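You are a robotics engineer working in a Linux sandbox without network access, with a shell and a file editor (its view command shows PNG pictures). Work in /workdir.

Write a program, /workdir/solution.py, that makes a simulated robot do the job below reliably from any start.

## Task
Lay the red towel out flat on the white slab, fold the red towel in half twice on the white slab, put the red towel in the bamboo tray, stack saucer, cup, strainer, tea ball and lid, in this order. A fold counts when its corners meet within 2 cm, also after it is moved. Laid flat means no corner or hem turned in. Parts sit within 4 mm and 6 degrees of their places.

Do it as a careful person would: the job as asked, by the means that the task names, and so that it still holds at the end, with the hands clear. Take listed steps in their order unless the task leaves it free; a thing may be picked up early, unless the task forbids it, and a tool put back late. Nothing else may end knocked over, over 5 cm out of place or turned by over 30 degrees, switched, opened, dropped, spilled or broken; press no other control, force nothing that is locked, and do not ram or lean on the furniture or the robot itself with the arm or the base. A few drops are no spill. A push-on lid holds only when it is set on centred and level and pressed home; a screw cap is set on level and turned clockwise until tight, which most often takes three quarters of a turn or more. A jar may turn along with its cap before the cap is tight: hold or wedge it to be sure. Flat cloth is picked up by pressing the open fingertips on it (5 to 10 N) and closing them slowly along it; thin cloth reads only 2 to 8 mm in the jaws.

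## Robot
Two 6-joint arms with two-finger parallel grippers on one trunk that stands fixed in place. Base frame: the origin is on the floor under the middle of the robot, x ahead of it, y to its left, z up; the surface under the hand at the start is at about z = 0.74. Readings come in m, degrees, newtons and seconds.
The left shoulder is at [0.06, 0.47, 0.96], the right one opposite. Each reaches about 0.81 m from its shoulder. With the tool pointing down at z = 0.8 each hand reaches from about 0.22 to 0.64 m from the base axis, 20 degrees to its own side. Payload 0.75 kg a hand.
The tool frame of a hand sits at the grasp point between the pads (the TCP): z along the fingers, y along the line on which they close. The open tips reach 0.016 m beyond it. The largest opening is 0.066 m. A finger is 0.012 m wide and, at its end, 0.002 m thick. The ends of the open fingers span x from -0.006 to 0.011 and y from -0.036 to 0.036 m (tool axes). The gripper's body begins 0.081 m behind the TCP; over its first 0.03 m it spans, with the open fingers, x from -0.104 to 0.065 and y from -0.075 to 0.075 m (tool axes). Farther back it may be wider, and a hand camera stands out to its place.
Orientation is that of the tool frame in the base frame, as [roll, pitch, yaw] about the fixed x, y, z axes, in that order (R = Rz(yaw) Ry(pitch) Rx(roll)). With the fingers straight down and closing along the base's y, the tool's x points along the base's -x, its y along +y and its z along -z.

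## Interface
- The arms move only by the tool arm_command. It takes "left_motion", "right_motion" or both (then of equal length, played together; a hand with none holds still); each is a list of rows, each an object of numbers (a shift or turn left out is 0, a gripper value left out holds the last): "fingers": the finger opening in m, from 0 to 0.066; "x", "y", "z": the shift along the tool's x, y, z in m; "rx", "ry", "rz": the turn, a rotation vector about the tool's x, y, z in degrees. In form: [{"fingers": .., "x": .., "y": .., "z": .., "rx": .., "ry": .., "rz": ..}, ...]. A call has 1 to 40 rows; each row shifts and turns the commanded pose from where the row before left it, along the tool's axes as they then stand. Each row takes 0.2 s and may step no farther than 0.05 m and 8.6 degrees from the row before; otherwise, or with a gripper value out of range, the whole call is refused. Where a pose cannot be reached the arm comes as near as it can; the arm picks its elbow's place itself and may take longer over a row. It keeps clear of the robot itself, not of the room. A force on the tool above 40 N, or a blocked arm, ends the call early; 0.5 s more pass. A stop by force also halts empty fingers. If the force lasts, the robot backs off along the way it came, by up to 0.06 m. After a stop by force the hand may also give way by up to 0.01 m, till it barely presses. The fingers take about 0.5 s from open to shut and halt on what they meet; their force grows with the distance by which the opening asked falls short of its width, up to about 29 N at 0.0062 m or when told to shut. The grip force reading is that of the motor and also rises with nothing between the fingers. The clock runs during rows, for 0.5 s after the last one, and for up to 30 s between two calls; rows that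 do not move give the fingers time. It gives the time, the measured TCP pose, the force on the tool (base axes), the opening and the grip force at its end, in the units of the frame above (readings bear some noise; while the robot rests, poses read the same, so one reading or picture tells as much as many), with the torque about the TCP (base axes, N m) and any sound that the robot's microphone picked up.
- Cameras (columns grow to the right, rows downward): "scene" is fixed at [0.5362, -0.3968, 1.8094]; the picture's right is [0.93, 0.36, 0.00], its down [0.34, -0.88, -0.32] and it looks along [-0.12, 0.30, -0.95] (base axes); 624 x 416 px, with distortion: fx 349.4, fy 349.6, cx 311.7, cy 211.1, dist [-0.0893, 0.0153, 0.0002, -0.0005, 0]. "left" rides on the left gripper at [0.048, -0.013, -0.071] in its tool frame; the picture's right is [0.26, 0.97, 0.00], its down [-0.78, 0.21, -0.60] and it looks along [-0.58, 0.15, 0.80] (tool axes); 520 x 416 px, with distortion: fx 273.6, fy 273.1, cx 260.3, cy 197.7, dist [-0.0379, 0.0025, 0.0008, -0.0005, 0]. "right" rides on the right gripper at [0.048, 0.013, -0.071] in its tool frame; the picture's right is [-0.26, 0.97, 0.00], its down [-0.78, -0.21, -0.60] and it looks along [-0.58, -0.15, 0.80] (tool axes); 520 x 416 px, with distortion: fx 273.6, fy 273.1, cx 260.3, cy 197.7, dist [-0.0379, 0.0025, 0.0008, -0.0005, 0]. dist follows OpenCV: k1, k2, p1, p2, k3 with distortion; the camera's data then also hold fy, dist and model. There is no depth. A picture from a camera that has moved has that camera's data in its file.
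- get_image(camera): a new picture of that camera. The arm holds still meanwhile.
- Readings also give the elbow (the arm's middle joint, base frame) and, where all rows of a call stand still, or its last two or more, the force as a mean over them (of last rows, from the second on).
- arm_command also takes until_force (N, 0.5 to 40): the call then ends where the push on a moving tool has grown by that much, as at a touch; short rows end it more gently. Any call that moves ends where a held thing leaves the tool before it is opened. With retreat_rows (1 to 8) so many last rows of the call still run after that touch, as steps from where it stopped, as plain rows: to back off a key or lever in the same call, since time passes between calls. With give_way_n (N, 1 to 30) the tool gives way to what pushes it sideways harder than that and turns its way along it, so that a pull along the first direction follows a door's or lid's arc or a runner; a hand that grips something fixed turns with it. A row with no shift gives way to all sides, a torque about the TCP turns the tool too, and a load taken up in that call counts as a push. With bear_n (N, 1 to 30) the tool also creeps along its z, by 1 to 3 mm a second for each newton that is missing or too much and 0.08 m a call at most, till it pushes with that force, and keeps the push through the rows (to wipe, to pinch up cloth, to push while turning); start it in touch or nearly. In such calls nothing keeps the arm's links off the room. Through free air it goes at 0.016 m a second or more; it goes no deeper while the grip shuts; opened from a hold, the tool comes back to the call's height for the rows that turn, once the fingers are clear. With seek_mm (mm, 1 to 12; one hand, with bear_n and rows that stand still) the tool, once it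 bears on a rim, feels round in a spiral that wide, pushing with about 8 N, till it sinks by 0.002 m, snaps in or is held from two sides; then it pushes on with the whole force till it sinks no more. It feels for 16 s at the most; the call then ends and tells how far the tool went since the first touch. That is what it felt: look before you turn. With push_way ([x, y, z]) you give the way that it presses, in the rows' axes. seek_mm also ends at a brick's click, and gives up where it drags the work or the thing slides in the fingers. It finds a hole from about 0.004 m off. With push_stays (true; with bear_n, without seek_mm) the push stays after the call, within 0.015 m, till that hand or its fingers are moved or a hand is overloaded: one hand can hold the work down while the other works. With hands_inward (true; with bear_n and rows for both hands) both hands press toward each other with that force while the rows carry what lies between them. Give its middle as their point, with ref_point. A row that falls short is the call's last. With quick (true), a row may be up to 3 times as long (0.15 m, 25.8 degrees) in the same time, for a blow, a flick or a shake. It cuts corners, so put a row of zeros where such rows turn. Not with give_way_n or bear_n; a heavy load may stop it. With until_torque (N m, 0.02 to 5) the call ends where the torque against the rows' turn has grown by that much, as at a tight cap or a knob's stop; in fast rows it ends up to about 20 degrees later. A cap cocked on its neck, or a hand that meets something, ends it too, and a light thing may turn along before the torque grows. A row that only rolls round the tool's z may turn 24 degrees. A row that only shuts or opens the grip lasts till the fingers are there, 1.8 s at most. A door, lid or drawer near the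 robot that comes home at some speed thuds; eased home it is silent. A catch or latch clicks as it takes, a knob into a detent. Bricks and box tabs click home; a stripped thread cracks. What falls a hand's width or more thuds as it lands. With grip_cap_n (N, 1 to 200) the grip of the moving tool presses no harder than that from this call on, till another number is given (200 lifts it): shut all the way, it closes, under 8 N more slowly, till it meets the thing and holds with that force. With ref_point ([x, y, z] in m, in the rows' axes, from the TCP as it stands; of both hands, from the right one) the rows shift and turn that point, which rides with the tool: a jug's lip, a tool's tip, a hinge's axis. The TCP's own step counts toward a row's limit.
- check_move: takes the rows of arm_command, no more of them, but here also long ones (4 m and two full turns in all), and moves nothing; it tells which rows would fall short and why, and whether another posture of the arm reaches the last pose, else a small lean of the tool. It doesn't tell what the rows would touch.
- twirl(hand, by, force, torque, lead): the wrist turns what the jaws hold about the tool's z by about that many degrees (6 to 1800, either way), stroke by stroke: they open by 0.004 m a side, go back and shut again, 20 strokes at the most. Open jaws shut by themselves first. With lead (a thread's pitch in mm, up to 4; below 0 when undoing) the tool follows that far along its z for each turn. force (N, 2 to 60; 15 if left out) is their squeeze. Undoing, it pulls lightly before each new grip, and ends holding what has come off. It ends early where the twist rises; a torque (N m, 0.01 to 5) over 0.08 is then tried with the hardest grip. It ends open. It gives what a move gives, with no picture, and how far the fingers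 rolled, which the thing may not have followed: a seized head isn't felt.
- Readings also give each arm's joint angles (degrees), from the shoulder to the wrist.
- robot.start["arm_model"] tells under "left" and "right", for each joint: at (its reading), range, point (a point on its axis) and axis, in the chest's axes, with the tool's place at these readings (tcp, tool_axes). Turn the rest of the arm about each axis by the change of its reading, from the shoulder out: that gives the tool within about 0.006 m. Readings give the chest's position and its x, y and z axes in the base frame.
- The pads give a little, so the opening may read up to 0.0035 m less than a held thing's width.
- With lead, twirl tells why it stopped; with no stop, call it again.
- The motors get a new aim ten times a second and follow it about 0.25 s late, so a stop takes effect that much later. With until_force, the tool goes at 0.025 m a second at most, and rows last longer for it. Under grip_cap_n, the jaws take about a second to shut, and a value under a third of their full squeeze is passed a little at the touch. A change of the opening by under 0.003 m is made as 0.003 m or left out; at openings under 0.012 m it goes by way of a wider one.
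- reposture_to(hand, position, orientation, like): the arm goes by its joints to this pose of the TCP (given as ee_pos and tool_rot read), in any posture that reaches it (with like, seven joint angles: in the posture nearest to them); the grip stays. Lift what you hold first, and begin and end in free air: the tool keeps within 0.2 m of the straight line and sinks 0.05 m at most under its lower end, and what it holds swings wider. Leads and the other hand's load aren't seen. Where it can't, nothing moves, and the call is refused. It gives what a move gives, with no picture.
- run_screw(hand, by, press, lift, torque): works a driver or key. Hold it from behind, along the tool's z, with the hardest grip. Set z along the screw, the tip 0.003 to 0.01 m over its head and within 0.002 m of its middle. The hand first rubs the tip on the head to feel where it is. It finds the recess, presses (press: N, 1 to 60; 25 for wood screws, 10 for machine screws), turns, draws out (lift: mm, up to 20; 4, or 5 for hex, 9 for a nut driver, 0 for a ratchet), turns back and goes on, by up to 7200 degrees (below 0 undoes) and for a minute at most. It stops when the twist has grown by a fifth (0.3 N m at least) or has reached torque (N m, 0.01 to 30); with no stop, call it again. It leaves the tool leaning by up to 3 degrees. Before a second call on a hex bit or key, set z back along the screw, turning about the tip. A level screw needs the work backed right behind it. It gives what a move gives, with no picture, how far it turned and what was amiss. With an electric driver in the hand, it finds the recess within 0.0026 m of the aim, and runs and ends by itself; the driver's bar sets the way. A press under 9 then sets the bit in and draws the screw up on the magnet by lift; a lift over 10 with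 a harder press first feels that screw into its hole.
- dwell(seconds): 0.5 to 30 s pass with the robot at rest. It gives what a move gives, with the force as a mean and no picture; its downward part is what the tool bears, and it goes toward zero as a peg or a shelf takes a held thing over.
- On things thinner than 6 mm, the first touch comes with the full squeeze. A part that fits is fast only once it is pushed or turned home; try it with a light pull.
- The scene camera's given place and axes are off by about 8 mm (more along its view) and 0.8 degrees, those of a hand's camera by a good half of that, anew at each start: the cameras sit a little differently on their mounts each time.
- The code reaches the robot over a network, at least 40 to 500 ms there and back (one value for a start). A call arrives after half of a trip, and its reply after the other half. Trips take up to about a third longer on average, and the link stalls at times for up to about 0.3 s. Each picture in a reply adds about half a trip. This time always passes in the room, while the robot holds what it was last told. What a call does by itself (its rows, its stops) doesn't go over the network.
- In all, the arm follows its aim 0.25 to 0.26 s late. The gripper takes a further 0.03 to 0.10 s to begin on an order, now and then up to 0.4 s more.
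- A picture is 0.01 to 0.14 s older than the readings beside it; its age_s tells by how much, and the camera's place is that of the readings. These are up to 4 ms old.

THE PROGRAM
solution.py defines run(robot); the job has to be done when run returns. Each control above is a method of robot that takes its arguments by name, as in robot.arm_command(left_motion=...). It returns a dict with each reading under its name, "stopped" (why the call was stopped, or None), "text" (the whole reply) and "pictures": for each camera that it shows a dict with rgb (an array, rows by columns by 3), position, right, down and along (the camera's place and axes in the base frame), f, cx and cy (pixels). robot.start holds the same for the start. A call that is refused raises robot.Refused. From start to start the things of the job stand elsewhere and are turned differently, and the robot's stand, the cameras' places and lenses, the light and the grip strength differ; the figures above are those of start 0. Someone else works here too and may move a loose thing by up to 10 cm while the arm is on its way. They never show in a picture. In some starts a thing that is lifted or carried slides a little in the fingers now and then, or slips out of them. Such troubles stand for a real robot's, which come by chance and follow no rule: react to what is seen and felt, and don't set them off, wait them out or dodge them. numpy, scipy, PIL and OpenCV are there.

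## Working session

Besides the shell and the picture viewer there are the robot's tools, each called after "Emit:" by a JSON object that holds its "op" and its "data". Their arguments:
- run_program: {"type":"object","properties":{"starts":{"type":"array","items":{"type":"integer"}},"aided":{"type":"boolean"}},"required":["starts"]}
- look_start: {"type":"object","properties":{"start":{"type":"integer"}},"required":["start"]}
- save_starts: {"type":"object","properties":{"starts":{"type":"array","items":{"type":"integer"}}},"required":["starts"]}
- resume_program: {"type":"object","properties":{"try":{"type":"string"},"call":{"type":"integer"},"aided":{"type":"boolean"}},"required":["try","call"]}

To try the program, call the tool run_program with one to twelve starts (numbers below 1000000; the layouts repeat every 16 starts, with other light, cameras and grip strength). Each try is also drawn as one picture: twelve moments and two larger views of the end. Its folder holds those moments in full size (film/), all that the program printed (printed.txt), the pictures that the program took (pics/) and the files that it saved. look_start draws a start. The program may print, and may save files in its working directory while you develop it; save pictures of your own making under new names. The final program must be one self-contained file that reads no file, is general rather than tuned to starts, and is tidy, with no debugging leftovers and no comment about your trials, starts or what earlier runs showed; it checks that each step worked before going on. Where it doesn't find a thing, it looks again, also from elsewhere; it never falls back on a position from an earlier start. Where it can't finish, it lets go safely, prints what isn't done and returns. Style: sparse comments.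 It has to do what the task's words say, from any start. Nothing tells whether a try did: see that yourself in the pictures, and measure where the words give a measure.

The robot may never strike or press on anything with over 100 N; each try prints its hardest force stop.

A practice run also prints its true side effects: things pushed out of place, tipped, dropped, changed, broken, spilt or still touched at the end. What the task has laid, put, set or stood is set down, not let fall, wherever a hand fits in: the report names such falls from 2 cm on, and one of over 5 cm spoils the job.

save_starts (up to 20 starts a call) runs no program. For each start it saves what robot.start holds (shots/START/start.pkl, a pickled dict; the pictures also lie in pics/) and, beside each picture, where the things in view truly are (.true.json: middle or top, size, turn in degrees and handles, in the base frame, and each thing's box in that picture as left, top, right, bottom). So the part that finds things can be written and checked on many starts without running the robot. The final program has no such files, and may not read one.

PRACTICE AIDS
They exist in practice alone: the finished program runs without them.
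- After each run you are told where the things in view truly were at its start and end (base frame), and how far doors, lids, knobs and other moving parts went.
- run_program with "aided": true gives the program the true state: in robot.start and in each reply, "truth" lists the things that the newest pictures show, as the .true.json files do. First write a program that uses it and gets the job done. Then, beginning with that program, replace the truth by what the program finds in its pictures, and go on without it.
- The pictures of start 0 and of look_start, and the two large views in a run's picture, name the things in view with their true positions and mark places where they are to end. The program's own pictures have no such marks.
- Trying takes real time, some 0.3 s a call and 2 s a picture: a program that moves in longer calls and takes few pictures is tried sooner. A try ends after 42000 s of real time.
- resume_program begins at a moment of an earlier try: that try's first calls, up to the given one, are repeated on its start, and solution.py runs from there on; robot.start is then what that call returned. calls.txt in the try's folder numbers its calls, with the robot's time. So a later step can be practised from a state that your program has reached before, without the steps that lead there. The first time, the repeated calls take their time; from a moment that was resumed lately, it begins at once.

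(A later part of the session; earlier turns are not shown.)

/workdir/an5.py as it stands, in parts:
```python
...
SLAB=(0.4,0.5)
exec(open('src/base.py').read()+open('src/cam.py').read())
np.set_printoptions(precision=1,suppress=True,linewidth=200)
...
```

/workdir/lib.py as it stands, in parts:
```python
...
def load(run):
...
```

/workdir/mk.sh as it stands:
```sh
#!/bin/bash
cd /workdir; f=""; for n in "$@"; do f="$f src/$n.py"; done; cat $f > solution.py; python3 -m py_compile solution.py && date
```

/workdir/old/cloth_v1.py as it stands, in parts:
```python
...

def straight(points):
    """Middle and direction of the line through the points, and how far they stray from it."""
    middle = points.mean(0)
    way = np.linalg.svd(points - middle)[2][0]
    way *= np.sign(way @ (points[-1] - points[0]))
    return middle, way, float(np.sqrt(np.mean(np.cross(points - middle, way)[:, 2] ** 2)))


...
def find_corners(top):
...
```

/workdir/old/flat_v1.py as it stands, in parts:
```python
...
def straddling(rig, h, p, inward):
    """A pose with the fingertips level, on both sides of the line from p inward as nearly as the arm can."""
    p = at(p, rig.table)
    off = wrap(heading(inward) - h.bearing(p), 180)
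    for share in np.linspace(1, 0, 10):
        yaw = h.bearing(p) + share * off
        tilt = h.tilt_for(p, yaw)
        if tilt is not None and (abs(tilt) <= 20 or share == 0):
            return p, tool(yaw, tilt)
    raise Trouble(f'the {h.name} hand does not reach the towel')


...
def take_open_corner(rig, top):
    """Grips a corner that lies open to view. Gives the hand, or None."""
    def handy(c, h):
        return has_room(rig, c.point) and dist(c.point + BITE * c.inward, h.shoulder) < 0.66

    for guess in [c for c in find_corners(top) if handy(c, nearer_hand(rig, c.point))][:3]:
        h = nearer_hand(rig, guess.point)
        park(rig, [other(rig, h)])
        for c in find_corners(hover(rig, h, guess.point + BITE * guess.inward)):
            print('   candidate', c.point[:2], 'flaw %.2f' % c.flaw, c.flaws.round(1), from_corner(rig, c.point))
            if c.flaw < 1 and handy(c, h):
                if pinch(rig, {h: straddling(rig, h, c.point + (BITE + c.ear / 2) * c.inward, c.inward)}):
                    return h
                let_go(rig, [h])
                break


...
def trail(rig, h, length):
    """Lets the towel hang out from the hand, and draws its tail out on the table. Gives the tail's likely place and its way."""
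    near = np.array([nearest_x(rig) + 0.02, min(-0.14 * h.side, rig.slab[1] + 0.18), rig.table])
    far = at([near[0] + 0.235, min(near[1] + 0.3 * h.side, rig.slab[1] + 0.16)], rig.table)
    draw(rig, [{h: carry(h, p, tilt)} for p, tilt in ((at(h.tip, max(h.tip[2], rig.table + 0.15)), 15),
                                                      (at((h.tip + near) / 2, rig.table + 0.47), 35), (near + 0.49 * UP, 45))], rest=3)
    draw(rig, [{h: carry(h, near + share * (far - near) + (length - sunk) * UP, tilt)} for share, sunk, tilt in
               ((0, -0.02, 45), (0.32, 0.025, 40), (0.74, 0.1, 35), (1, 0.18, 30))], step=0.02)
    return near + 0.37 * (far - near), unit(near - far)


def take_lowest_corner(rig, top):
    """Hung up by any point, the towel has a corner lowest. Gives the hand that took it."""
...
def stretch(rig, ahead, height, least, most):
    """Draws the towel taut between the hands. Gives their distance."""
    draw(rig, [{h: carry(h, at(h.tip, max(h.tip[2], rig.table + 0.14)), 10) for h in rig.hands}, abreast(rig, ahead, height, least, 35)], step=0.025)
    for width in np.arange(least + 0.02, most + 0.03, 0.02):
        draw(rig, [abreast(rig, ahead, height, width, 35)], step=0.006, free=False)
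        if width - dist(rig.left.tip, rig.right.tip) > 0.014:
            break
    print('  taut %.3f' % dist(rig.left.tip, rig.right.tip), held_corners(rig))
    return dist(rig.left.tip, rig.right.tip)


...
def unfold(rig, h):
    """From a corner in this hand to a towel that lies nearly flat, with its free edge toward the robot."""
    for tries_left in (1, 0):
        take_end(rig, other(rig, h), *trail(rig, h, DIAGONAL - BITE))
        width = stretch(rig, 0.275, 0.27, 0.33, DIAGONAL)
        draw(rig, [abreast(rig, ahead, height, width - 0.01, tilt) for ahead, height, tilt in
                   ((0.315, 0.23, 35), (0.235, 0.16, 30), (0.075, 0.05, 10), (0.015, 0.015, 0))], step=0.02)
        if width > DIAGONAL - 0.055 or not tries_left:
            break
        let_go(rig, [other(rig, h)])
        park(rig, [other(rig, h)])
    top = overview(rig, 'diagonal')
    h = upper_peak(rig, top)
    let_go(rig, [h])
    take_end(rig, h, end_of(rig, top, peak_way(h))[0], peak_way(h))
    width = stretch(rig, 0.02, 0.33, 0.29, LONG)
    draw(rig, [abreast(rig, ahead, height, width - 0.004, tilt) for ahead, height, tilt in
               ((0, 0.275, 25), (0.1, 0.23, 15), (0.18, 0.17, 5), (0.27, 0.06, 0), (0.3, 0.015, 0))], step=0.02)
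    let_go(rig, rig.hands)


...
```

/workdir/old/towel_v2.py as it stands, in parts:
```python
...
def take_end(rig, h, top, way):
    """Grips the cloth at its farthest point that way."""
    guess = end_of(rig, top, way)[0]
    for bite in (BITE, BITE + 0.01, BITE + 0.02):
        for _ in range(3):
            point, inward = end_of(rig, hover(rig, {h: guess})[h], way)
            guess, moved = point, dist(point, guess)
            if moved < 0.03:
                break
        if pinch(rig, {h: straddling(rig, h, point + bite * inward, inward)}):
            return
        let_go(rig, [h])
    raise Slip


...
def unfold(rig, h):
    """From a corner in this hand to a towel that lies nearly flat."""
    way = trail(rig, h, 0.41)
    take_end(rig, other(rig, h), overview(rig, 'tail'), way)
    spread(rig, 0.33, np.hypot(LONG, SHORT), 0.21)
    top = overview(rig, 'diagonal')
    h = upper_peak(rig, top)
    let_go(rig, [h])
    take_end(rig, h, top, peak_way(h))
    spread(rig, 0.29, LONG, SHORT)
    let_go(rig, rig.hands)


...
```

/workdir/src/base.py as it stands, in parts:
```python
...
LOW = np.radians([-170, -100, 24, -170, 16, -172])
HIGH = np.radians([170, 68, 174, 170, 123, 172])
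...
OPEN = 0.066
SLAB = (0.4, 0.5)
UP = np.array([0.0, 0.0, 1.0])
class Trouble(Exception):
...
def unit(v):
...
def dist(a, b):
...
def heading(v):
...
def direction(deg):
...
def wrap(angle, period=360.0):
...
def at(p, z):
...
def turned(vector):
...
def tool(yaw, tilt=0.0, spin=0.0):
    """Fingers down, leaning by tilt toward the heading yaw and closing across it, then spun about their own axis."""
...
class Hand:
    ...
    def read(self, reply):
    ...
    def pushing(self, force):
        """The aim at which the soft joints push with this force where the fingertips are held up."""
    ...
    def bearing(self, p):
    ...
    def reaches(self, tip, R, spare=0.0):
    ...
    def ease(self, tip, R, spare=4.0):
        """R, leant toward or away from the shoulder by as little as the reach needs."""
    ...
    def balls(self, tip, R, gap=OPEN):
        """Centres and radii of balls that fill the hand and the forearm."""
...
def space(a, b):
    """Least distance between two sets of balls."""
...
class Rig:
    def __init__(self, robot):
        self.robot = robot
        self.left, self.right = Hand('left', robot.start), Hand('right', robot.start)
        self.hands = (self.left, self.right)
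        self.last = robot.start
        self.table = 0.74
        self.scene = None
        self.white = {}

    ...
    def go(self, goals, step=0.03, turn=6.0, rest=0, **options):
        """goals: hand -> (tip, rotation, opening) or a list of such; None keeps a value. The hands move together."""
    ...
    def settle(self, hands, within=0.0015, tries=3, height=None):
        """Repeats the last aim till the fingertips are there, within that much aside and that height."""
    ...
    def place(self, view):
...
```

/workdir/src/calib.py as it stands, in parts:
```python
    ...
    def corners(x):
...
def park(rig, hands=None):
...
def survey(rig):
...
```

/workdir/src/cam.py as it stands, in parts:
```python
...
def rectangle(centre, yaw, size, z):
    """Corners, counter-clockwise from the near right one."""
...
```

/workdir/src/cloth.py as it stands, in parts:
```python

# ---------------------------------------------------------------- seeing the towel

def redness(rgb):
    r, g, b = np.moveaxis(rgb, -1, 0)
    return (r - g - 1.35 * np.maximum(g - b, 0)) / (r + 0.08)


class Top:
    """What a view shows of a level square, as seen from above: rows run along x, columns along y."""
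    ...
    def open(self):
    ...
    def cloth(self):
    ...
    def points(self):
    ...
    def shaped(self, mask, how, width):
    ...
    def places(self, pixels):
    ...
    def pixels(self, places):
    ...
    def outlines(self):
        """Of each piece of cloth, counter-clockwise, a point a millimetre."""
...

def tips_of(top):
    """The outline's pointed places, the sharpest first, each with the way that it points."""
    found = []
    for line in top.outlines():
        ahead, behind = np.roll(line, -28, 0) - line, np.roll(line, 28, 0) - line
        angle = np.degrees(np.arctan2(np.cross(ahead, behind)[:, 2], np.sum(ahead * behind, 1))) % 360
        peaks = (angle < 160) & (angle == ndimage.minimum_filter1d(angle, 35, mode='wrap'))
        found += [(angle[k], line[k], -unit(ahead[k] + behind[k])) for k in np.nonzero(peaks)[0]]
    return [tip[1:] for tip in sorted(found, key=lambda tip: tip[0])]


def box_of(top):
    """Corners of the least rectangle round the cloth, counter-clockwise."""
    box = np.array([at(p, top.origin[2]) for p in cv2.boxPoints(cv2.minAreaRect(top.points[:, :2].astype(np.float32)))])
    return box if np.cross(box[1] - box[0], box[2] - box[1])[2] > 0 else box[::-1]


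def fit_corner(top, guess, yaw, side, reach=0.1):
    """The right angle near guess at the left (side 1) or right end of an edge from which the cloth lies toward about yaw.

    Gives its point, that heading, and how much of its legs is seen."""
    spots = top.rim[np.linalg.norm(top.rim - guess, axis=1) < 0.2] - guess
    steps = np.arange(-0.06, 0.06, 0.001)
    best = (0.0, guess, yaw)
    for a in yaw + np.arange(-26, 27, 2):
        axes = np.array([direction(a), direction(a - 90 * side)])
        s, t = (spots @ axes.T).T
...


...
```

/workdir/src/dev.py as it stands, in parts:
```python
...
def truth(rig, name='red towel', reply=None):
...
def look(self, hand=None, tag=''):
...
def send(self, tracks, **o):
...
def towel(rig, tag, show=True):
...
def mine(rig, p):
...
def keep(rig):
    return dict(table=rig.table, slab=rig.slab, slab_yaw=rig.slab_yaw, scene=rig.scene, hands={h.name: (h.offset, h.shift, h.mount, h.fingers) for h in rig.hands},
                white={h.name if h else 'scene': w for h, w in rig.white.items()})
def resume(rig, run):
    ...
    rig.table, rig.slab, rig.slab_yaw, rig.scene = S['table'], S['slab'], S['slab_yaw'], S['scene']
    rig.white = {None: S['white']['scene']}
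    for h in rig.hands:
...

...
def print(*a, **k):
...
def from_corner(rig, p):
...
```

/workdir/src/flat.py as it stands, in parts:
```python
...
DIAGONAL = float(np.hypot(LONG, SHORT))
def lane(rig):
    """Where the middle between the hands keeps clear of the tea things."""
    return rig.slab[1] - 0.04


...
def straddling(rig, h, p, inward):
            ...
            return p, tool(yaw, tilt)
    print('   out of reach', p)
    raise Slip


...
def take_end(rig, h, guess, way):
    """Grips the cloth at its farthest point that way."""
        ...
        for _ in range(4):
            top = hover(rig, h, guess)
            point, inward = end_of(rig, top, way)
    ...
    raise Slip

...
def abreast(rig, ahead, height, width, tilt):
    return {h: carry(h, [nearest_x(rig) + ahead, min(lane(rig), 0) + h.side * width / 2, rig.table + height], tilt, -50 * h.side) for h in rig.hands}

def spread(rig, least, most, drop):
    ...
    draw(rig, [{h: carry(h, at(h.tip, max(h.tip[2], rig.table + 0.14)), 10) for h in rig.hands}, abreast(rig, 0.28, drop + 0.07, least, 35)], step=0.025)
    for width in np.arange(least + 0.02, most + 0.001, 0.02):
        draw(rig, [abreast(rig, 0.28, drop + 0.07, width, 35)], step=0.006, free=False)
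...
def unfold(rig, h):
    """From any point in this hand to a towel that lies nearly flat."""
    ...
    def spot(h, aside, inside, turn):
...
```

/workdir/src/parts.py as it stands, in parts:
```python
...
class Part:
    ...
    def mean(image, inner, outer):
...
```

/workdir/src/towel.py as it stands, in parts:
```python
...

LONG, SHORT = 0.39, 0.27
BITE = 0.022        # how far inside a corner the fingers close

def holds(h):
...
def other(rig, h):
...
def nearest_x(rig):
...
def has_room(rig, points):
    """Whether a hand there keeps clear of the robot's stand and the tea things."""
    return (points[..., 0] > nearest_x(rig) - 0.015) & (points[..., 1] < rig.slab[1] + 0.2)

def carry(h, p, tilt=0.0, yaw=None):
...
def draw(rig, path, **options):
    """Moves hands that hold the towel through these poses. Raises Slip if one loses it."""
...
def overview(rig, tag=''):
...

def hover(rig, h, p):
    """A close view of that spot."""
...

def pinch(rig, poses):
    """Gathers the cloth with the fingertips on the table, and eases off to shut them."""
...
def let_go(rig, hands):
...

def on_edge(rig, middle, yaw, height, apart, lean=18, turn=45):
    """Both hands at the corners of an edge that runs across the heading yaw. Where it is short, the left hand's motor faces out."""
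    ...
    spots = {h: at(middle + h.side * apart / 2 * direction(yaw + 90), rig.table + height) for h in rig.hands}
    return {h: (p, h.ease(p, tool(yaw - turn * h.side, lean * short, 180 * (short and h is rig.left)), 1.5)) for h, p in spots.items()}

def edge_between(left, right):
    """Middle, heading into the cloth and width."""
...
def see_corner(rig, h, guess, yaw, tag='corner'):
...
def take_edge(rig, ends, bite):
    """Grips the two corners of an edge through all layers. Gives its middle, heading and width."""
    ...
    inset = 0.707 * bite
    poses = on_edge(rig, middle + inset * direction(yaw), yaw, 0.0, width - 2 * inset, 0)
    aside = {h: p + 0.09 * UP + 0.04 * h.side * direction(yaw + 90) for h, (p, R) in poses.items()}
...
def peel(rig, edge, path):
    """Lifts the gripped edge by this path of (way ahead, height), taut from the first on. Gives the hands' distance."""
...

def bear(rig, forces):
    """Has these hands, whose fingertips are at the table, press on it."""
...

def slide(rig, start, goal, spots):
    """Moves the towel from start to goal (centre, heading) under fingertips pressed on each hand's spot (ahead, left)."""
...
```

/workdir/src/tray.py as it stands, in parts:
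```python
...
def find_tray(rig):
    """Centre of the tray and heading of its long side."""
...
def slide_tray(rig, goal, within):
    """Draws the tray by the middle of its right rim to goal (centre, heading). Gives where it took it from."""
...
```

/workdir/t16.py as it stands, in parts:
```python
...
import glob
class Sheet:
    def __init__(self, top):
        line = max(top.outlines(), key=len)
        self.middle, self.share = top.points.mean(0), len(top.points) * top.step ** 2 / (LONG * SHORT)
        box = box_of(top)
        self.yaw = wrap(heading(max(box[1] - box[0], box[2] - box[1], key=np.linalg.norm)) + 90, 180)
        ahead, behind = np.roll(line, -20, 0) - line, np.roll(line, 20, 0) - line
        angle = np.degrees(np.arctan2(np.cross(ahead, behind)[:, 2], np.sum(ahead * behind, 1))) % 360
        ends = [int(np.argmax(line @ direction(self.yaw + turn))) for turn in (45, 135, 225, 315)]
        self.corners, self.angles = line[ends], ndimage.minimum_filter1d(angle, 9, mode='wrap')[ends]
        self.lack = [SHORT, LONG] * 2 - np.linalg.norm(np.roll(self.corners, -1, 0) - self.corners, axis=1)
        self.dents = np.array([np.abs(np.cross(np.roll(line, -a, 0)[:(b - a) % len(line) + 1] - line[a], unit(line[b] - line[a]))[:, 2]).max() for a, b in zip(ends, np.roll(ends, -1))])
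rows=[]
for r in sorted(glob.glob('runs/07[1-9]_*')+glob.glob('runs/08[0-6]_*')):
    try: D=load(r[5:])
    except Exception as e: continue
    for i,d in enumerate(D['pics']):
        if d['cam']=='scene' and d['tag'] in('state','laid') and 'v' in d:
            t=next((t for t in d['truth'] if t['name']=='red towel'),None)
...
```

View /workdir/v/m.png

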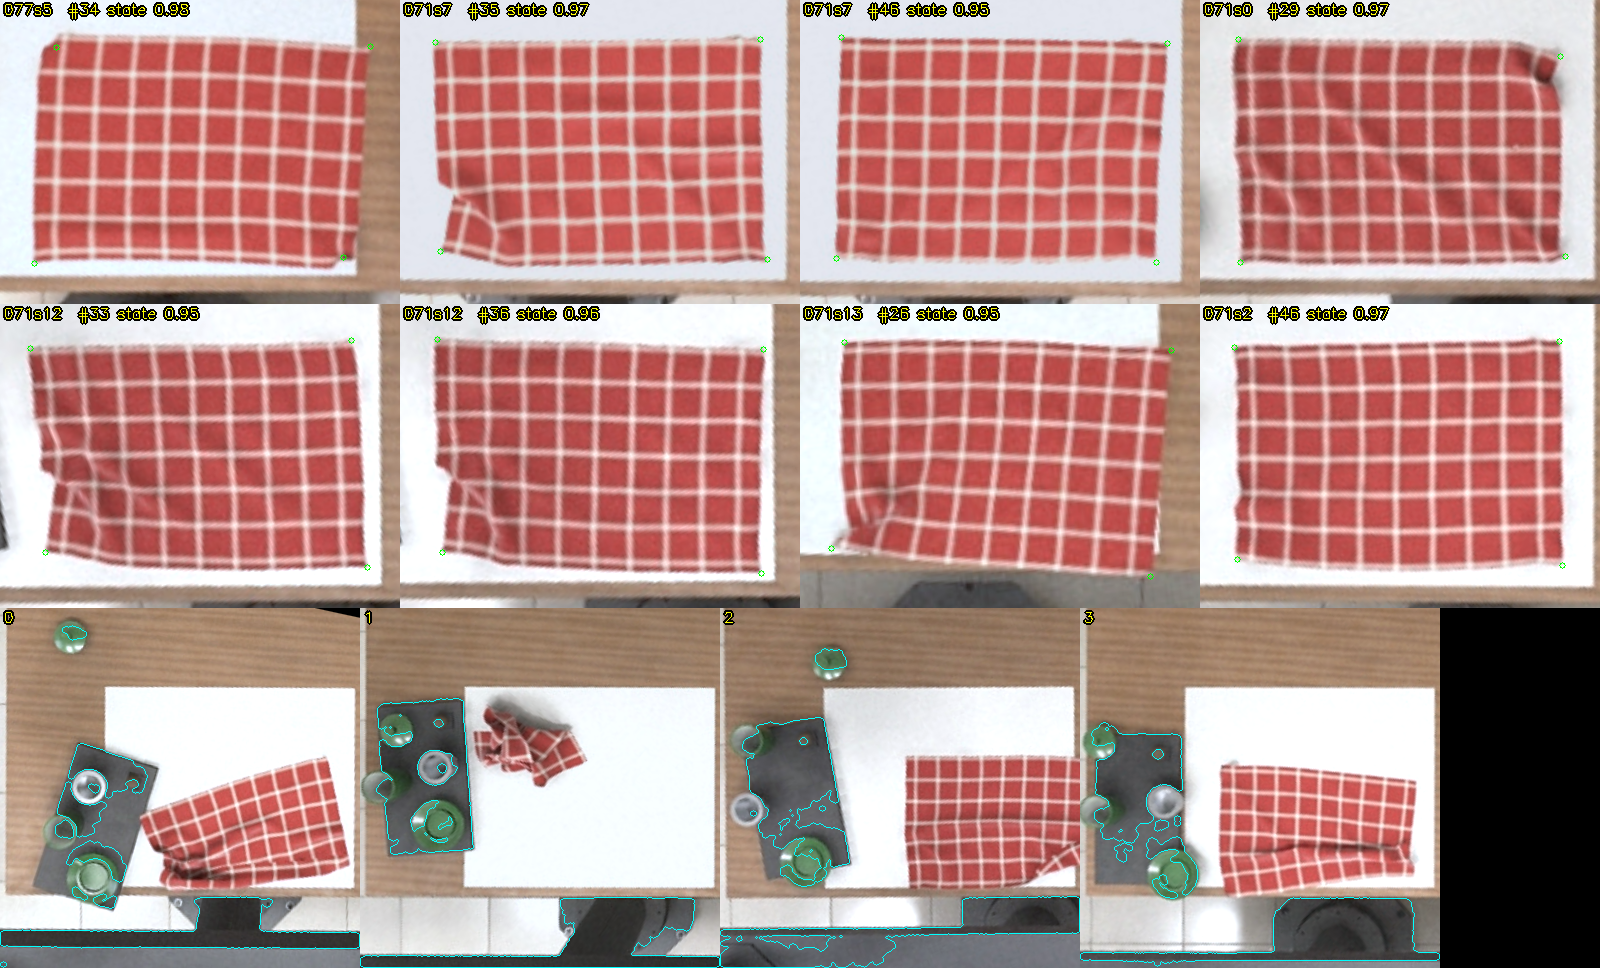

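```bash
cd /workdir && python3 - <<'E'
import re
c=open('src/cloth.py').read(); v1=open('old/cloth_v1.py').read()
a=v1.index('def straight(points)'); b=v1.index('def box_of(')
i=c.index('def tips_of('); j=c.index('def box_of(')
c=c[:i]+v1[a:b]+c[j:]
c=c.replace('''# ---------------------------------------------------------------- seeing the towel

''','''# ---------------------------------------------------------------- seeing the towel

LONG, SHORT = 0.39, 0.27


''')
c=c.replace('''def straight(points):''','''def angles_of(line, span):
    """The inner angle at each point of an outline, between the points that many before and after it."""
    ahead, behind = np.roll(line, -span, 0) - line, np.roll(line, span, 0) - line
    return np.degrees(np.arctan2(np.cross(ahead, behind)[:, 2], np.sum(ahead * behind, 1))) % 360


def straight(points):''')
c=c.replace('''        ahead, behind = np.roll(line, -28, 0) - line, np.roll(line, 28, 0) - line
        angle = np.degrees(np.arctan2(np.cross(ahead, behind)[:, 2], np.sum(ahead * behind, 1))) % 360
''','''        angle = angles_of(line, 28)
''')
c=c.replace('''def fit_corner(''','''class Sheet:
    """The cloth as a four-cornered shape of this size (across, along the heading about yaw).

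    Corners run counter-clockwise from the far left one, and each side follows its corner."""

    def __init__(self, top, size=(LONG, SHORT), yaw=0.0):
        line, box = max(top.outlines(), key=len), box_of(top)
        self.share = len(top.points) * top.step ** 2 / np.prod(size)
        self.yaw = yaw + wrap(heading(box[1] - box[0]) - yaw, 90)
        ends = [int(np.argmax(line @ direction(self.yaw + turn))) for turn in (45, 135, 225, 315)]
        sides = [np.roll(line, -a, 0)[:(b - a) % len(line) + 1] - line[a] for a, b in zip(ends, np.roll(ends, -1))]
        self.corners, self.angles = line[ends], ndimage.minimum_filter1d(angles_of(line, 20), 9, mode='wrap')[ends]
        self.lack = np.tile(size[::-1], 2) - [np.linalg.norm(side[-1]) for side in sides]
        self.dents = np.array([np.abs(np.cross(side, unit(side[-1]))[:, 2]).max() for side in sides])
        print('   sheet %.3f yaw %.0f' % (self.share, self.yaw), self.angles.round(), (self.lack * 1000).round(), (self.dents * 1000).round())


def fit_corner(''')
open('src/cloth.py','w').write(c)

t=open('src/towel.py').read()
t=t.replace("LONG, SHORT = 0.39, 0.27\n","")
t=t.replace("(points[..., 1] < rig.slab[1] + 0.2)","(points[..., 1] < rig.border - 0.03)")
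i=t.index('def hover('); j=t.index('def pinch(')
t=t[:i]+'''def stand_back(rig, tag=''):
    """An overview with the hands out of the way. Notes how far the tea things reach onto the slab."""
    park(rig)
    top = overview(rig, tag)
    dark = (top.rgb[..., 0] < 0.6) & top.seen & ~top.shaped(top.cloth, cv2.MORPH_DILATE, 0.012)
    slab = cv2.fillConvexPoly(np.zeros(dark.shape, np.uint8), top.pixels(rectangle(rig.slab, rig.slab_yaw, SLAB, 0)).astype(np.int32), 1)
    patches, count = ndimage.label(top.shaped(dark & (slab > 0), cv2.MORPH_OPEN, 0.014))
    spans = [top.places(np.argwhere(patches == k + 1)[:, ::-1])[:, 1] - rig.slab[1] for k in range(count)]
    rig.border = rig.slab[1] + max(min([0.24] + [y.min() for y in spans if y.max() > 0.235]), 0.12)
    print('   border %.3f' % (rig.border - rig.slab[1]))
    return top


def facing(h, p, distance=0.12):
    """A pose from which the open fingers point at p."""
    tools = [tool(h.bearing(p), tilt) for tilt in sorted(range(-40, 60, 2), key=abs)]
    R = next((R for R in tools if h.reaches(p - distance * R[:, 2], R, 4)), None)
    if R is None:
        raise Slip
    return p - distance * R[:, 2], R, OPEN


def hover(rig, spots):
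    """A close view of each hand's spot."""
    rig.go({h: facing(h, at(p, rig.table)) for h, p in spots.items()})
    return {h: Top(rig.look(h, 'hover'), at(p, rig.table + 0.001), 0.15, 0.001) for h, p in spots.items()}


'''+t[j:]
i=t.index('def bear('); j=t.index('def slide(')
t=t[:i]+t[j:]
t=t.replace('''def on_edge(rig, middle, yaw, height, apart, lean=18, turn=45):''','''def on_edge(rig, middle, yaw, height, apart, turn=45, lean=18):''')
t=t.replace("lean * short, 180","lean * (short or turn > 60), 180")
t=t.replace("width - 2 * inset, 0)","width - 2 * inset, lean=0)")
open('src/towel.py','w').write(t)

f=open('old/flat_v1.py').read()
f=f.replace("return rig.slab[1] - 0.04","return min(rig.slab[1] - 0.02, rig.border - 0.25, 0.02)")
f=f.replace("    raise Trouble(f'the {h.name} hand does not reach the towel')","    print('   out of reach', p)\n    raise Slip")
f=f.replace("< 0.66","< 0.69").replace("c.flaw < 1 and","c.flaw < 1.2 and")
f=f.replace("hover(rig, h, guess.point + BITE * guess.inward)","hover(rig, {h: guess.point + BITE * guess.inward})[h]").replace("hover(rig, h, guess)","hover(rig, {h: guess})[h]")
f=f.replace("rig.slab[1] + 0.18","rig.border - 0.06").replace("rig.slab[1] + 0.16","rig.border - 0.08").replace("min(lane(rig), 0) +","lane(rig) +")
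f=f.replace("np.arange(least + 0.02, most + 0.03, 0.02)","np.arange(least + 0.02, most + 0.001, 0.02)")
f=f.replace("stretch(rig, 0.275, 0.27, 0.33, DIAGONAL)","stretch(rig, 0.275, 0.27, 0.34, 0.44)").replace("width > DIAGONAL - 0.055","width > DIAGONAL - 0.06")
i=f.index("    width = stretch(rig, 0.02, 0.33")
f=f[:i]+'''    lay_out(rig)


def lay_out(rig):
    """Lays the towel down by the long edge that the hands hold, drawing it toward the robot."""
    width, ahead = stretch(rig, 0.28, 0.33, 0.3, 0.38), near_hem(rig) - nearest_x(rig)
    draw(rig, [abreast(rig, ahead + way, height, width - 0.006, tilt) for way, height, tilt in
               ((0.34, 0.285, 35), (0.25, 0.23, 30), (0.18, 0.17, 20), (0.09, 0.055, 10), (0.045, 0.015, 0))], step=0.02)
    let_go(rig, rig.hands)


def turn_over(rig, sheet):
    """Brings what is tucked under to the top."""
    for h, corner in zip(rig.hands, sheet.corners[[0, 3]]):
        take_end(rig, h, corner, direction(sheet.yaw + 45 * h.side))
    lay_out(rig)


def near_hem(rig):
    return max(rig.slab[0] - 0.185, 0.275)


def square_up(rig, sheet, y, within):
    """Slides the towel to its place on the slab if it lies farther off than that. True if it did."""
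    middle, yaw, _ = edge_between(*sheet.corners[[0, 3]])
    goal = at([near_hem(rig) + SHORT, y], middle[2])
    off = dist(middle, goal) + 0.003 * abs(yaw) > within
    if off:
        slide(rig, (middle, yaw), (goal, 0.0), {h: (-0.11, 0.13 * h.side) for h in rig.hands})
    return off


def sweep(rig, sheet, k):
    """One hand holds the towel down while the other's fingertips graze it along the diagonal, out over corner k."""
    h = rig.hands[k // 2]
    holder, opposite = other(rig, h), at(sheet.corners[k - 2], rig.table)
    way = unit((1, -1, -1, 1)[k] * SHORT * direction(sheet.yaw) + h.side * LONG * direction(sheet.yaw + 90))
    pin, line = opposite + 0.075 * way, opposite + np.arange(0.285, DIAGONAL + 0.015, 0.005)[:, None] * way
    line = line[has_room(rig, line) & (np.linalg.norm((line - h.shoulder)[:, :2], axis=1) < 0.69)]
    if len(line) < 10 or dist(pin, holder.shoulder) > 0.69:
        return
    lean = 25 if pin[0] > 0.31 else 10
    rig.go({holder: (*carry(holder, pin + 0.08 * UP, lean), 0.06), h: (*carry(h, line[0] + 0.08 * UP), 0.04)})
    rig.go({holder: (pin,), h: carry(h, line[0] + 0.012 * UP)}, step=0.014, free=False)
    rig.send({holder: [(holder.pushing(-12 * UP), None)] * 2}, free=False)
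    rig.go({h: [carry(h, p + 0.0015 * UP) for p in line[[0, len(line) // 2, -1]]]}, step=0.012, free=False)
    print('  swept', k, ((holder.tip - pin) * 1000).round(1), ((h.tip - h.goal[0]) * 1000).round(1))
    rig.go({holder: carry(holder, pin + 0.08 * UP, lean), h: carry(h, line[-1] + 0.08 * UP)})


def turned_in(rig, sheet):
    """Which corners don't show as whole ones from close by."""
    whole = np.zeros(4, bool)
    for pair in ((0, 2), (1, 3)):
        spots = sheet.corners[list(pair)]
        tops = hover(rig, {h: p + 0.015 * unit(sheet.corners.mean(0) - p) for h, p in zip(rig.hands, spots)})
        for h, k in zip(rig.hands, pair):
            seen = [c for c in find_corners(tops[h]) if dist(c.point, sheet.corners[k]) < 0.03]
            print('   corner', k, [(round(c.ear * 1000, 1), c.flaws.round(1), from_corner(rig, c.point)) for c in seen[:1]])
            whole[k] = any(c.ear < 0.007 and c.flaws[0] < 1.3 for c in seen)
    return ~whole


def smooth(rig):
    """Sweeps out the worst corner for as long as that helps. Gives the sheet and whether it lies flat."""
    left = np.full(4, np.inf)
    for sweeps_left in range(7, -1, -1):
        sheet = Sheet(stand_back(rig, 'laid'))
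        if sheet.share < 0.55 or abs(sheet.lack[3]) > 0.08:
            break
        if square_up(rig, sheet, lane(rig), 0.05):
            sheet = Sheet(stand_back(rig, 'laid'))
        flaws = np.maximum(sheet.lack, 0) + 0.5 * sheet.dents
        faults = flaws + np.roll(flaws, 1) + 0.001 * np.maximum(sheet.angles - 105, 0)
        if sheet.share > 0.955 and sheet.lack.max() < 0.02 and sheet.dents.max() < 0.016 and sheet.angles.max() < 122:
            ears = turned_in(rig, sheet)
            if not ears.any():
                return sheet, True
            faults += 0.04 * ears
        worth = np.where(faults < 0.8 * left, faults * [0.7, 1, 1, 0.7], 0)
        k = int(worth.argmax())
        if worth[k] < 0.45 * faults.max() or not sweeps_left:
            break
        left[k] = faults[k]
        sweep(rig, sheet, k)
    return sheet, False


def flatten(rig):
    held = [h for h in rig.hands if holds(h)][:1]
    free = [h for h in rig.hands if h not in held]
    if any(h.gap < 0.06 for h in free):
        let_go(rig, free)
    park(rig, free)
    top = None if held else stand_back(rig, 'state')
    unfold(rig, held[0] if held else take_open_corner(rig, top) or take_lowest_corner(rig, top))
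    sheet, flat = smooth(rig)
    if not flat and sheet.share > 0.55 and abs(sheet.lack[3]) < 0.06:
        turn_over(rig, sheet)
        sheet, flat = smooth(rig)
    if not flat:
        raise Slip
    if np.any(np.abs(sheet.corners - rig.slab)[:, :2] > np.array(SLAB) / 2):
        square_up(rig, sheet, min(rig.slab[1] - 0.035, rig.border - 0.21), 0)
        sheet = Sheet(stand_back(rig, 'laid'))
    return sheet
'''
f=f.replace('''"""From a corner in this hand to a towel that lies nearly flat, with its free edge toward the robot."""''','''"""From a corner in this hand to a towel that lies nearly flat."""''')
open('src/flat.py','w').write(f)
b=open('src/base.py').read()
b=b.replace("        self.scene = None\n        self.white","        self.scene = self.slab = self.slab_yaw = self.border = None\n        self.white")
open('src/base.py','w').write(b)
d=open('src/dev.py').read()
d=d.replace("    rig.white = {None: S['white']['scene']}","    rig.white = {None: S['white']['scene']}; rig.border = S.get('border') or rig.slab[1] + 0.24")
d=d.replace("return dict(table=rig.table,","return dict(border=rig.border, table=rig.table,")
open('src/dev.py','w').write(d)
E
cp src/fold.py old/fold_v3.py
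cat > src/fold.py <<'E'


# ---------------------------------------------------------------- folding

UPRIGHT = 0.572     # how far from its shoulder a hand stands upright on the table with ease


def turn_for_folding(rig, sheet):
    """Slides the flat towel to where both hands stand upright at its left edge. Gives that edge's ends."""
    x = near_hem(rig) - 0.01
    for turn in range(20, 50, 2):
        y = min(rig.right.shoulder[1] + np.sqrt(UPRIGHT ** 2 - (x - rig.right.shoulder[0]) ** 2), rig.border - 0.05 - SHORT * direction(turn)[1])
        near = np.array([x, y, rig.table])
        if dist(near + SHORT * direction(turn), rig.left.shoulder) < UPRIGHT:
            break
    centre = near + SHORT / 2 * direction(turn) + LONG / 2 * direction(turn - 90)
    slide(rig, (sheet.corners.mean(0), sheet.yaw), (centre, turn), {h: (-0.04 - 0.02 * h.side, 0.14 * h.side) for h in rig.hands})
    sheet = Sheet(stand_back(rig, 'slid'), yaw=turn)
    if sheet.share < 0.9 or sheet.lack.max() > 0.035:
        raise Slip
    return sheet.corners[:2]


def swing(rig, middle, yaw, height, apart):
    """Takes the edge from which the towel hangs to this place and heading."""
    start, first, _ = edge_between(rig.left.tip, rig.right.tip)
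    draw(rig, [on_edge(rig, start + share * (middle - start), first + share * wrap(yaw - first), height, apart)
               for share in (0.25, 0.5, 0.75, 1)], step=0.02, rest=3, free=False)


def follow(rig, origin, yaw, apart, path, step):
    """Leads the held edge along this path of (way ahead of origin, height, the jaws' turn)."""
    draw(rig, [on_edge(rig, origin + ahead * direction(yaw), yaw, height, apart, turn) for ahead, height, turn in path], step=step, rest=1, free=False)


def release_edge(rig, yaw):
    rig.go({h: [(None, None, 0.012), (None, None, 0.024), (h.goal[0] + 0.06 * UP,),
                (h.goal[0] + 0.11 * UP + 0.06 * h.side * direction(yaw + 90),)] for h in rig.hands}, step=0.015, free=False)


def first_fold(rig, sheet):
    """Hangs the towel up by a short edge, lays its other end down, and brings the held edge back onto that."""
    apart = peel(rig, take_edge(rig, turn_for_folding(rig, sheet), 0.019), [(0.05, 0.2), (0.05, 0.414)])
    for _ in range(3):
        yaw = 45.0
        tail = np.array([near_hem(rig) + 0.015, max(rig.slab[1] - 0.04, -0.025), rig.table]) + SHORT / 2 * direction(yaw - 90)
        swing(rig, tail - 0.07 * direction(yaw), yaw, 0.414, apart)
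        layers(rig, 'hang', tail, yaw)
        follow(rig, tail, yaw, apart, [(-0.071, 0.374, 45), (0.011, 0.344, 45), (0.112, 0.288, 45), (0.217, 0.191, 45), (0.138, 0.161, 45), (0.082, 0.123, 45), (0.055, 0.06, 45)], 0.02)
        seen = [see_corner(rig, h, tail + h.side * SHORT / 2 * direction(yaw + 90), yaw, 'tail1') for h in rig.hands]
        tail, yaw, width = edge_between(seen[0][0], seen[1][0])
        layers(rig, 'tail', tail, yaw)
        if min(seen[0][2], seen[1][2]) > 15 and abs(width - SHORT) < 0.02:
            break
        follow(rig, tail, yaw, apart, [(0.08, 0.2, 45), (0.05, 0.414, 45)], 0.025)
    else:
        raise Slip
    follow(rig, tail, yaw, apart, [(0.025, 0.04, 80)], 0.012)
    tail, yaw, width = edge_between(*(see_corner(rig, h, point, yaw, 'over1')[0] for h, (point, _, _) in zip(rig.hands, seen)))
    follow(rig, tail, yaw, apart, [(0.012, 0.025, 80), (0.004, 0.012, 80)], 0.01)
    layers(rig, 'down', tail, yaw)
    release_edge(rig, yaw)
    close_look(rig, 'fold1', tail, yaw, width)
    sheet = Sheet(stand_back(rig, 'fold1'), (SHORT, LONG / 2), yaw)
    layers(rig, 'RESULT fold1', tail, yaw, False)
    if abs(sheet.share - 1) > 0.1 or np.abs(sheet.lack).max() > 0.025:
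        raise Slip
    return sheet


def second_fold(rig, sheet):
    """The same across the first fold. The double hem is stiff, so it is landed at a slant and drawn out."""
    edge = take_edge(rig, sheet.corners[:2], 0.025)
    layers(rig, 'taken', *edge[:2])
    apart = peel(rig, edge, [(0.08, 0.15), (0.12, 0.23), (0.13, 0.31)])
    start, yaw = np.array([0.29, 0.085, rig.table]), -35.0
    swing(rig, start, yaw, 0.31, apart)
    layers(rig, 'hang', start, yaw)
    follow(rig, start, yaw, apart, [(0, 0.27, 45), (0.045, 0.236, 45), (0.104, 0.196, 45), (0.18, 0.185, 45), (0.22, 0.18, 45), (0.26, 0.17, 45),
                                    (0.29, 0.14, 45), (0.305, 0.09, 45), (0.27, 0.07, 60), (0.235, 0.05, 80)], 0.012)
    corner, yaw, legs = see_corner(rig, rig.right, at(rig.right.tip - 0.035 * direction(yaw), rig.table), yaw, 'over2')
    layers(rig, 'tail', corner, yaw)
    if legs < 15:
        raise Slip
    tail = corner + (apart / 2 + 0.016) * direction(yaw + 90)
    follow(rig, tail, yaw, apart, [(0.028, 0.04, 80), (0.014, 0.025, 80), (0.002, 0.014, 80)], 0.01)
    layers(rig, 'down', corner, yaw)
    release_edge(rig, yaw)
    close_look(rig, 'fold2', tail, yaw, LONG / 2)
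    sheet = Sheet(stand_back(rig, 'fold2'), (LONG / 2, SHORT / 2), yaw)
    layers(rig, 'RESULT fold2', corner, yaw, False)
    if abs(sheet.share - 1) > 0.2 or np.abs(sheet.lack).max() > 0.035:
        raise Slip
    return sheet


def take_spine(rig, packet):
    """Grips the middle of the second fold: one fingertip stays on the packet and the other comes in low. Gives the place."""
    h, way = rig.right, direction(packet.yaw)
    middle = at(packet.corners[[0, 3]].mean(0), rig.table)
    rig.go({h: (middle + 0.1 * UP, h.ease(middle + 0.1 * UP, tool(packet.yaw + 90)), OPEN)}, rest=1)
    rim = Top(rig.look(h, 'spine'), middle + 0.008 * UP, 0.13, 0.0008).rim - middle
    out = (rim @ way)[(np.abs(rim @ way) < 0.03) & (np.abs(rim @ direction(packet.yaw + 90)) < 0.04)]
    if len(out) < 20:
        raise Slip
    inner = middle + (np.median(out) - 0.042) * way
    R = h.ease(inner + 0.026 * way, tool(packet.yaw + 90), 6)

    def pose(gap, height=0.0):
        return inner + gap / 2 * way + height * UP, turned(min(0.007 / gap, 0.35) * direction(packet.yaw + 90)) @ R, gap

    rig.go({h: [pose(0.052, 0.06), pose(0.052, 0.025)]})
    rig.settle([h], 0.002)
    rig.go({h: pose(0.052)}, step=0.006, free=False)
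    for _ in range(3):
        if rig.go({h: [pose(gap) for gap in np.linspace(max(h.gap, 0.014), 0.014, 7)[1:]] + [(pose(0.008, 0.002)[0], None, 0)] * 2}, free=False):
            break
    print('  spine gap', h.gap)
    if not holds(h):
        raise Slip
    return inner


def stow(rig, packet):
    """Draws the packet by its spine into the tray."""
    h, (centre, yaw) = rig.right, find_tray(rig)
    start, way, back = take_spine(rig, packet), direction(packet.yaw), direction(yaw + 90)
    end = centre - 0.05 * back
    guides = np.array([start + 0.015 * way, start + 0.06 * way, end + 0.28 * back, end + 0.15 * back])
    draw(rig, [{h: (guides[0] + 0.035 * UP,)}], step=0.008, free=False)
    path = [(np.array([(1 - u) ** 3, 3 * u * (1 - u) ** 2, 3 * u * u * (1 - u), u ** 3]) @ guides + 0.036 * UP, (1 - u) * (packet.yaw + 90) + u * yaw)
            for u in np.linspace(0, 1, 7)[1:]]
    draw(rig, [{h: (p, h.ease(p, tool(turn)))} for p, turn in path], step=0.015, free=False)
    layers(rig, 'dragged', centre, yaw - 90)
    draw(rig, [{h: (end + behind * back + height * UP,)} for behind, height in ((0.08, 0.036), (0.03, 0.03), (0, 0.02), (0, 0.012))], step=0.01, free=False)
    let_go(rig, [h])
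    hover(rig, {h: centre + [-0.09, 0.06, 0]})
    Sheet(stand_back(rig, 'stowed'), (LONG / 2, SHORT / 2), yaw - 90)
    layers(rig, 'RESULT stowed', centre, yaw - 90, False)
E
cat >> src/dev.py <<'E'
def layers(rig, tag, origin, yaw, fresh=True):
    if not rig.robot.start.get('truth') and not rig.seen.get('truth'): return
    if fresh: rig.look(None, tag)
    t = truth(rig, reply=rig.seen)
    if not t: return print('  ', tag, 'hidden')
    c = mine(rig, t['own_corners']); A = np.array([direction(yaw), direction(yaw + 90), UP]).T
    f = lambda p: ((p - at(origin, rig.table)) @ A * 1000).round().astype(int).tolist()
    d = lambda a, b: round(np.linalg.norm(c[a] - c[b]) * 1000)
    print(tag, 't=%.0f' % rig.last['clock'], 'pairs', d(0, 1), d(2, 3), 'cross', d(0, 3), d(1, 2), 'all', max(d(a, b) for a in range(4) for b in range(4)), f(c), *(['hands', f(rig.left.tip), f(rig.right.tip), rig.left.gap, rig.right.gap] if fresh else []))
def close_look(rig, tag, middle, yaw, width):
    spots = {h: at(middle + 0.015 * direction(yaw) + h.side * max(width / 2, 0.1) * direction(yaw + 90), rig.table + 0.09) for h in rig.hands}
    rig.go({h: (h.goal[0], h.ease(h.goal[0], tool(yaw)), OPEN) for h in rig.hands}, turn=7)
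    rig.go({h: (p, h.ease(p, tool(yaw)), OPEN) for h, p in spots.items()}, rest=1)
    for h in rig.hands: rig.look(h, tag)
E
cat > src/e45.py <<'E'

def job(rig):
    survey(rig); park(rig)
    home = slide_tray(rig, (np.array([nearest_x(rig) + 0.182, min(-0.45, rig.slab[1] - 0.43), rig.table]), 0.0), 0.02)
    for _ in range(3):
        try:
            if rig.last['clock'] > 620: return print('RESULT out of time')
            sheet = flatten(rig); break
        except Slip: print('  flatten failed')
    else: return print('RESULT not flat')
    t = truth(rig, reply=rig.seen); print('RESULT flat', t['lies_open'], t['top_z'], rig.last['clock'])
    try: stow(rig, second_fold(rig, first_fold(rig, sheet)))
    except Slip:
        import traceback; print('RESULT slip', traceback.format_exc().split('\n')[3:-2:2]); return
    slide_tray(rig, home, 0.012); park(rig); layers(rig, 'RESULT end', home[0], home[1] - 90)
E
echo 4200 > dog.txt; ./mk.sh base cam calib cloth dev towel flat tray fold e45; sed -n 1,135p src/flat.py | sed -n 36,135p
```

```text
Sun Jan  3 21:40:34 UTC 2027
def nearer_hand(rig, p):
    return min(rig.hands, key=lambda h: dist(h.shoulder, p))


def take_open_corner(rig, top):
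    """Grips a corner that lies open to view. Gives the hand, or None."""
    def handy(c, h):
        return has_room(rig, c.point) and dist(c.point + BITE * c.inward, h.shoulder) < 0.69

    for guess in [c for c in find_corners(top) if handy(c, nearer_hand(rig, c.point))][:3]:
        h = nearer_hand(rig, guess.point)
        park(rig, [other(rig, h)])
        for c in find_corners(hover(rig, {h: guess.point + BITE * guess.inward})[h]):
            print('   candidate', c.point[:2], 'flaw %.2f' % c.flaw, c.flaws.round(1), from_corner(rig, c.point))
            if c.flaw < 1.2 and handy(c, h):
                if pinch(rig, {h: straddling(rig, h, c.point + (BITE + c.ear / 2) * c.inward, c.inward)}):
                    return h
                let_go(rig, [h])
                break


def take_end(rig, h, guess, way):
    """Grips the cloth at its farthest point that way."""
    for bite in (BITE, BITE + 0.01, BITE + 0.02):
        for _ in range(4):
            top = hover(rig, {h: guess})[h]
            point, inward = end_of(rig, top, way)
            guess, moved = point, dist(point, guess)
            if moved < 0.03:
                break
        print('   end', point[:2], from_corner(rig, point), [(round(c.flaw, 2), c.flaws.round(1)) for c in find_corners(top) if dist(c.point, point) < 0.04][:1])
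        if pinch(rig, {h: straddling(rig, h, point + bite * inward, inward)}):
            return
        let_go(rig, [h])
    raise Slip


def trail(rig, h, length):
    """Lets the towel hang out from the hand, and draws its tail out on the table. Gives the tail's likely place and its way."""
    near = np.array([nearest_x(rig) + 0.02, min(-0.14 * h.side, rig.border - 0.06), rig.table])
    far = at([near[0] + 0.235, min(near[1] + 0.3 * h.side, rig.border - 0.08)], rig.table)
    draw(rig, [{h: carry(h, p, tilt)} for p, tilt in ((at(h.tip, max(h.tip[2], rig.table + 0.15)), 15),
                                                      (at((h.tip + near) / 2, rig.table + 0.47), 35), (near + 0.49 * UP, 45))], rest=3)
    draw(rig, [{h: carry(h, near + share * (far - near) + (length - sunk) * UP, tilt)} for share, sunk, tilt in
               ((0, -0.02, 45), (0.32, 0.025, 40), (0.74, 0.1, 35), (1, 0.18, 30))], step=0.02)
    return near + 0.37 * (far - near), unit(near - far)


def take_lowest_corner(rig, top):
    """Hung up by any point, the towel has a corner lowest. Gives the hand that took it."""
    way = unit([-1.0, -0.2, 0])
    point = end_of(rig, top, way)[0]
    h = nearer_hand(rig, point)
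    park(rig, [other(rig, h)])
    take_end(rig, h, point, way)
    way = trail(rig, h, 0.31)[1]
    draw(rig, [{h: carry(h, at(h.tip, rig.table + 0.02))}])
    let_go(rig, [h])
    park(rig, [h])
    take_end(rig, other(rig, h), end_of(rig, overview(rig, 'tail'), way)[0], way)
    return other(rig, h)


def abreast(rig, ahead, height, width, tilt):
    return {h: carry(h, [nearest_x(rig) + ahead, lane(rig) + h.side * width / 2, rig.table + height], tilt, -50 * h.side) for h in rig.hands}


def stretch(rig, ahead, height, least, most):
    """Draws the towel taut between the hands. Gives their distance."""
    draw(rig, [{h: carry(h, at(h.tip, max(h.tip[2], rig.table + 0.14)), 10) for h in rig.hands}, abreast(rig, ahead, height, least, 35)], step=0.025)
    for width in np.arange(least + 0.02, most + 0.001, 0.02):
        draw(rig, [abreast(rig, ahead, height, width, 35)], step=0.006, free=False)
        if width - dist(rig.left.tip, rig.right.tip) > 0.014:
            break
    print('  taut %.3f' % dist(rig.left.tip, rig.right.tip), held_corners(rig))
    return dist(rig.left.tip, rig.right.tip)


def peak_way(h):
    return unit([1.0, 0.6 * h.side, 0])


def upper_peak(rig, top):
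    """Held by its diagonal the towel lies in two peaks. Gives the hand on the upper one's side, told by the stripes."""
    middle = at((rig.left.tip + rig.right.tip) / 2, top.origin[2])
    grain, clear = top.grain(middle + np.mgrid[0.05:0.125:0.002, -0.045:0.045:0.002, 0:1].reshape(3, -1).T)
    off = {h: abs(wrap(grain - heading(end_of(rig, top, peak_way(h))[0] - other(rig, h).tip), 90)) for h in rig.hands}
    print('  peaks grain %.0f clear %.2f' % (grain, clear), np.round(list(off.values())))
    return min(off, key=off.get)


def unfold(rig, h):
    """From a corner in this hand to a towel that lies nearly flat."""
    for tries_left in (1, 0):
        take_end(rig, other(rig, h), *trail(rig, h, DIAGONAL - BITE))
        width = stretch(rig, 0.275, 0.27, 0.34, 0.44)
        draw(rig, [abreast(rig, ahead, height, width - 0.01, tilt) for ahead, height, tilt in
                   ((0.315, 0.23, 35), (0.235, 0.16, 30), (0.075, 0.05, 10), (0.015, 0.015, 0))], step=0.02)
        if width > DIAGONAL - 0.06 or not tries_left:
            break
```

```bash
cd /workdir && cat > dry.py <<'E'
import pickle,sys,traceback,types
exec(''.join(open(f'src/{n}.py').read() for n in 'base cam calib cloth towel flat tray fold'.split()))
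import builtins
P=builtins.print
def print(*a,**k): pass
layers=close_look=from_corner=held_corners=tell=truth=lambda *a,**k: ''
start=pickle.load(open('shots/0/start.pkl','rb'))
W={}
def send(self,tracks,free=True,gain=1,**o):
    st=[f for f in traceback.extract_stack() if f.name not in('send','go','draw','<module>','follow','settle')]
    key='/'.join('%s:%d'%(f.name,f.lineno) for f in st[-2:]); w=W.setdefault(key,[1,99,1,1,0])
    for steps in zip(*tracks.values()):
        for h,(q,g) in zip(tracks,steps):
            h.q=h.aim=h.order=h.slack=q
            if g is not None: h.gap=max(g,0.002)
        B=[h.balls(*h.pose,h.gap) for h in self.hands]
        w[0]=min(w[0],space(*B)); w[1]=min([w[1]]+[np.degrees(min((h.q-LOW).min(),(HIGH-h.q).min())) for h in tracks])
        for c,r in B:
            w[2]=min(w[2],(np.hypot(np.maximum(c[:,0]-0.185,0),np.maximum(c[:,2]-0.833,0))-r).min()); w[3]=min(w[3],(c[:,2]-r)[np.r_[:14,22]].min()-0.74)
        w[4]=max([w[4]]+[np.degrees(np.arccos(-h.pose[1][2,2])) for h in tracks])
    return True
Rig.send=send
Rig.fingers=lambda s,hs,o,**k:[setattr(h,'gap',o) for h in hs]
def fake(c,yaw,size):
    return types.SimpleNamespace(corners=np.array([at(c,0.74)+a*size[1]/2*direction(yaw)+b*size[0]/2*direction(yaw+90) for a,b in((1,1),(-1,1),(-1,-1),(1,-1))]),yaw=yaw,share=1,lack=np.zeros(4))
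NOW={}
def see_corner(rig,h,guess,yaw,tag=''):
    if tag=='over2': yaw-=DY
    NOW[h]=(guess,yaw); return guess,yaw,30
_slide=slide
def slide(rig,a,b,s): NOW['slid']=b; _slide(rig,a,b,s)
def stand_back(rig,tag=''): park(rig); return tag
def Sheet(tag,size=(LONG,SHORT),yaw=0):
    if tag in('slid','laid'): return fake(*NOW['slid'],size)
    p,yaw=NOW[rig.right]; return fake(p+size[1]/2*direction(yaw)+size[0]/2*direction(yaw+90),yaw,size)
Rig.look=lambda *a:None
def Top(v,c,*a): return types.SimpleNamespace(rim=np.array([c]*30))
find_corners=lambda t:[]
find_tray=lambda rig:(np.array([nearest_x(rig) + 0.182, min(-0.45, rig.slab[1] - 0.43), rig.table]), 0.0)
for sx,sy,b,DY in ((0.448,-0.02,0.24,10),(0.448,0.03,0.145,0),(0.448,0.08,0.2,-8),(0.498,-0.07,0.23,10),(0.498,0.03,0.24,0)):
    rig=Rig(types.SimpleNamespace(start=start)); rig.slab=np.array([sx,sy,0.74]); rig.border=sy+b; park(rig); W.clear(); P('==',sx,sy,b)
    s=fake([near_hem(rig)+0.135,lane(rig)],0,(LONG,SHORT))
    try:
        for k in range(4): sweep(rig,s,k); park(rig)
        turned_in(rig,s); park(rig); square_up(rig,s,0,0); park(rig)
        for h in rig.hands: h.gap=0.002
        lay_out(rig); park(rig)
        stow(rig,second_fold(rig,first_fold(rig,s)))
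    except (Trouble,Slip): P(traceback.format_exc()[-400:])
    for k,w in W.items():
        if w[0]<0.012 or w[1]<0.3 or w[2]<0.012 or w[3]<0.02 or w[4]>50: P('  %-42s apart %.0f joint %.1f stand %.0f low %.0f tilt %.0f'%(k,w[0]*1e3,w[1],w[2]*1e3,w[3]*1e3,w[4]))
E
time python3 dry.py
```

```text
== 0.448 -0.02 0.24
  sweep:1033                                 apart 54 joint 3.1 stand 33 low 16 tilt 20
  sweep:1034                                 apart 47 joint 4.3 stand 14 low 16 tilt 6
== 0.448 0.03 0.145
  sweep:1032                                 apart 32 joint 0.0 stand 39 low 44 tilt 25
  sweep:1033                                 apart 61 joint 1.7 stand 31 low 14 tilt 20
  sweep:1034                                 apart 54 joint 4.1 stand 13 low 14 tilt 14
== 0.448 0.08 0.2
  sweep:1033                                 apart 57 joint 2.0 stand 34 low 17 tilt 19
  sweep:1034                                 apart 51 joint 4.6 stand 15 low 17 tilt 2
  stow:1289/take_spine:1278                  apart 554 joint 0.3 stand 187 low 54 tilt 22
== 0.498 -0.07 0.23
  sweep:1033                                 apart 65 joint 2.5 stand 64 low 9 tilt 20
  sweep:1034                                 apart 63 joint 4.4 stand 51 low 9 tilt 25
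== 0.498 0.03 0.24
  sweep:1033                                 apart 62 joint 3.0 stand 70 low 15 tilt 19
  sweep:1034                                 apart 55 joint 4.1 stand 54 low 15 tilt 7/workdir/dry.py:20: RuntimeWarning: invalid value encountered in arccos
  w[4]=max([w[4]]+[np.degrees(np.arccos(-h.pose[1][2,2])) for h in tracks])

real	0m5.064s
user	0m4.331s
sys	0m0.075s
```

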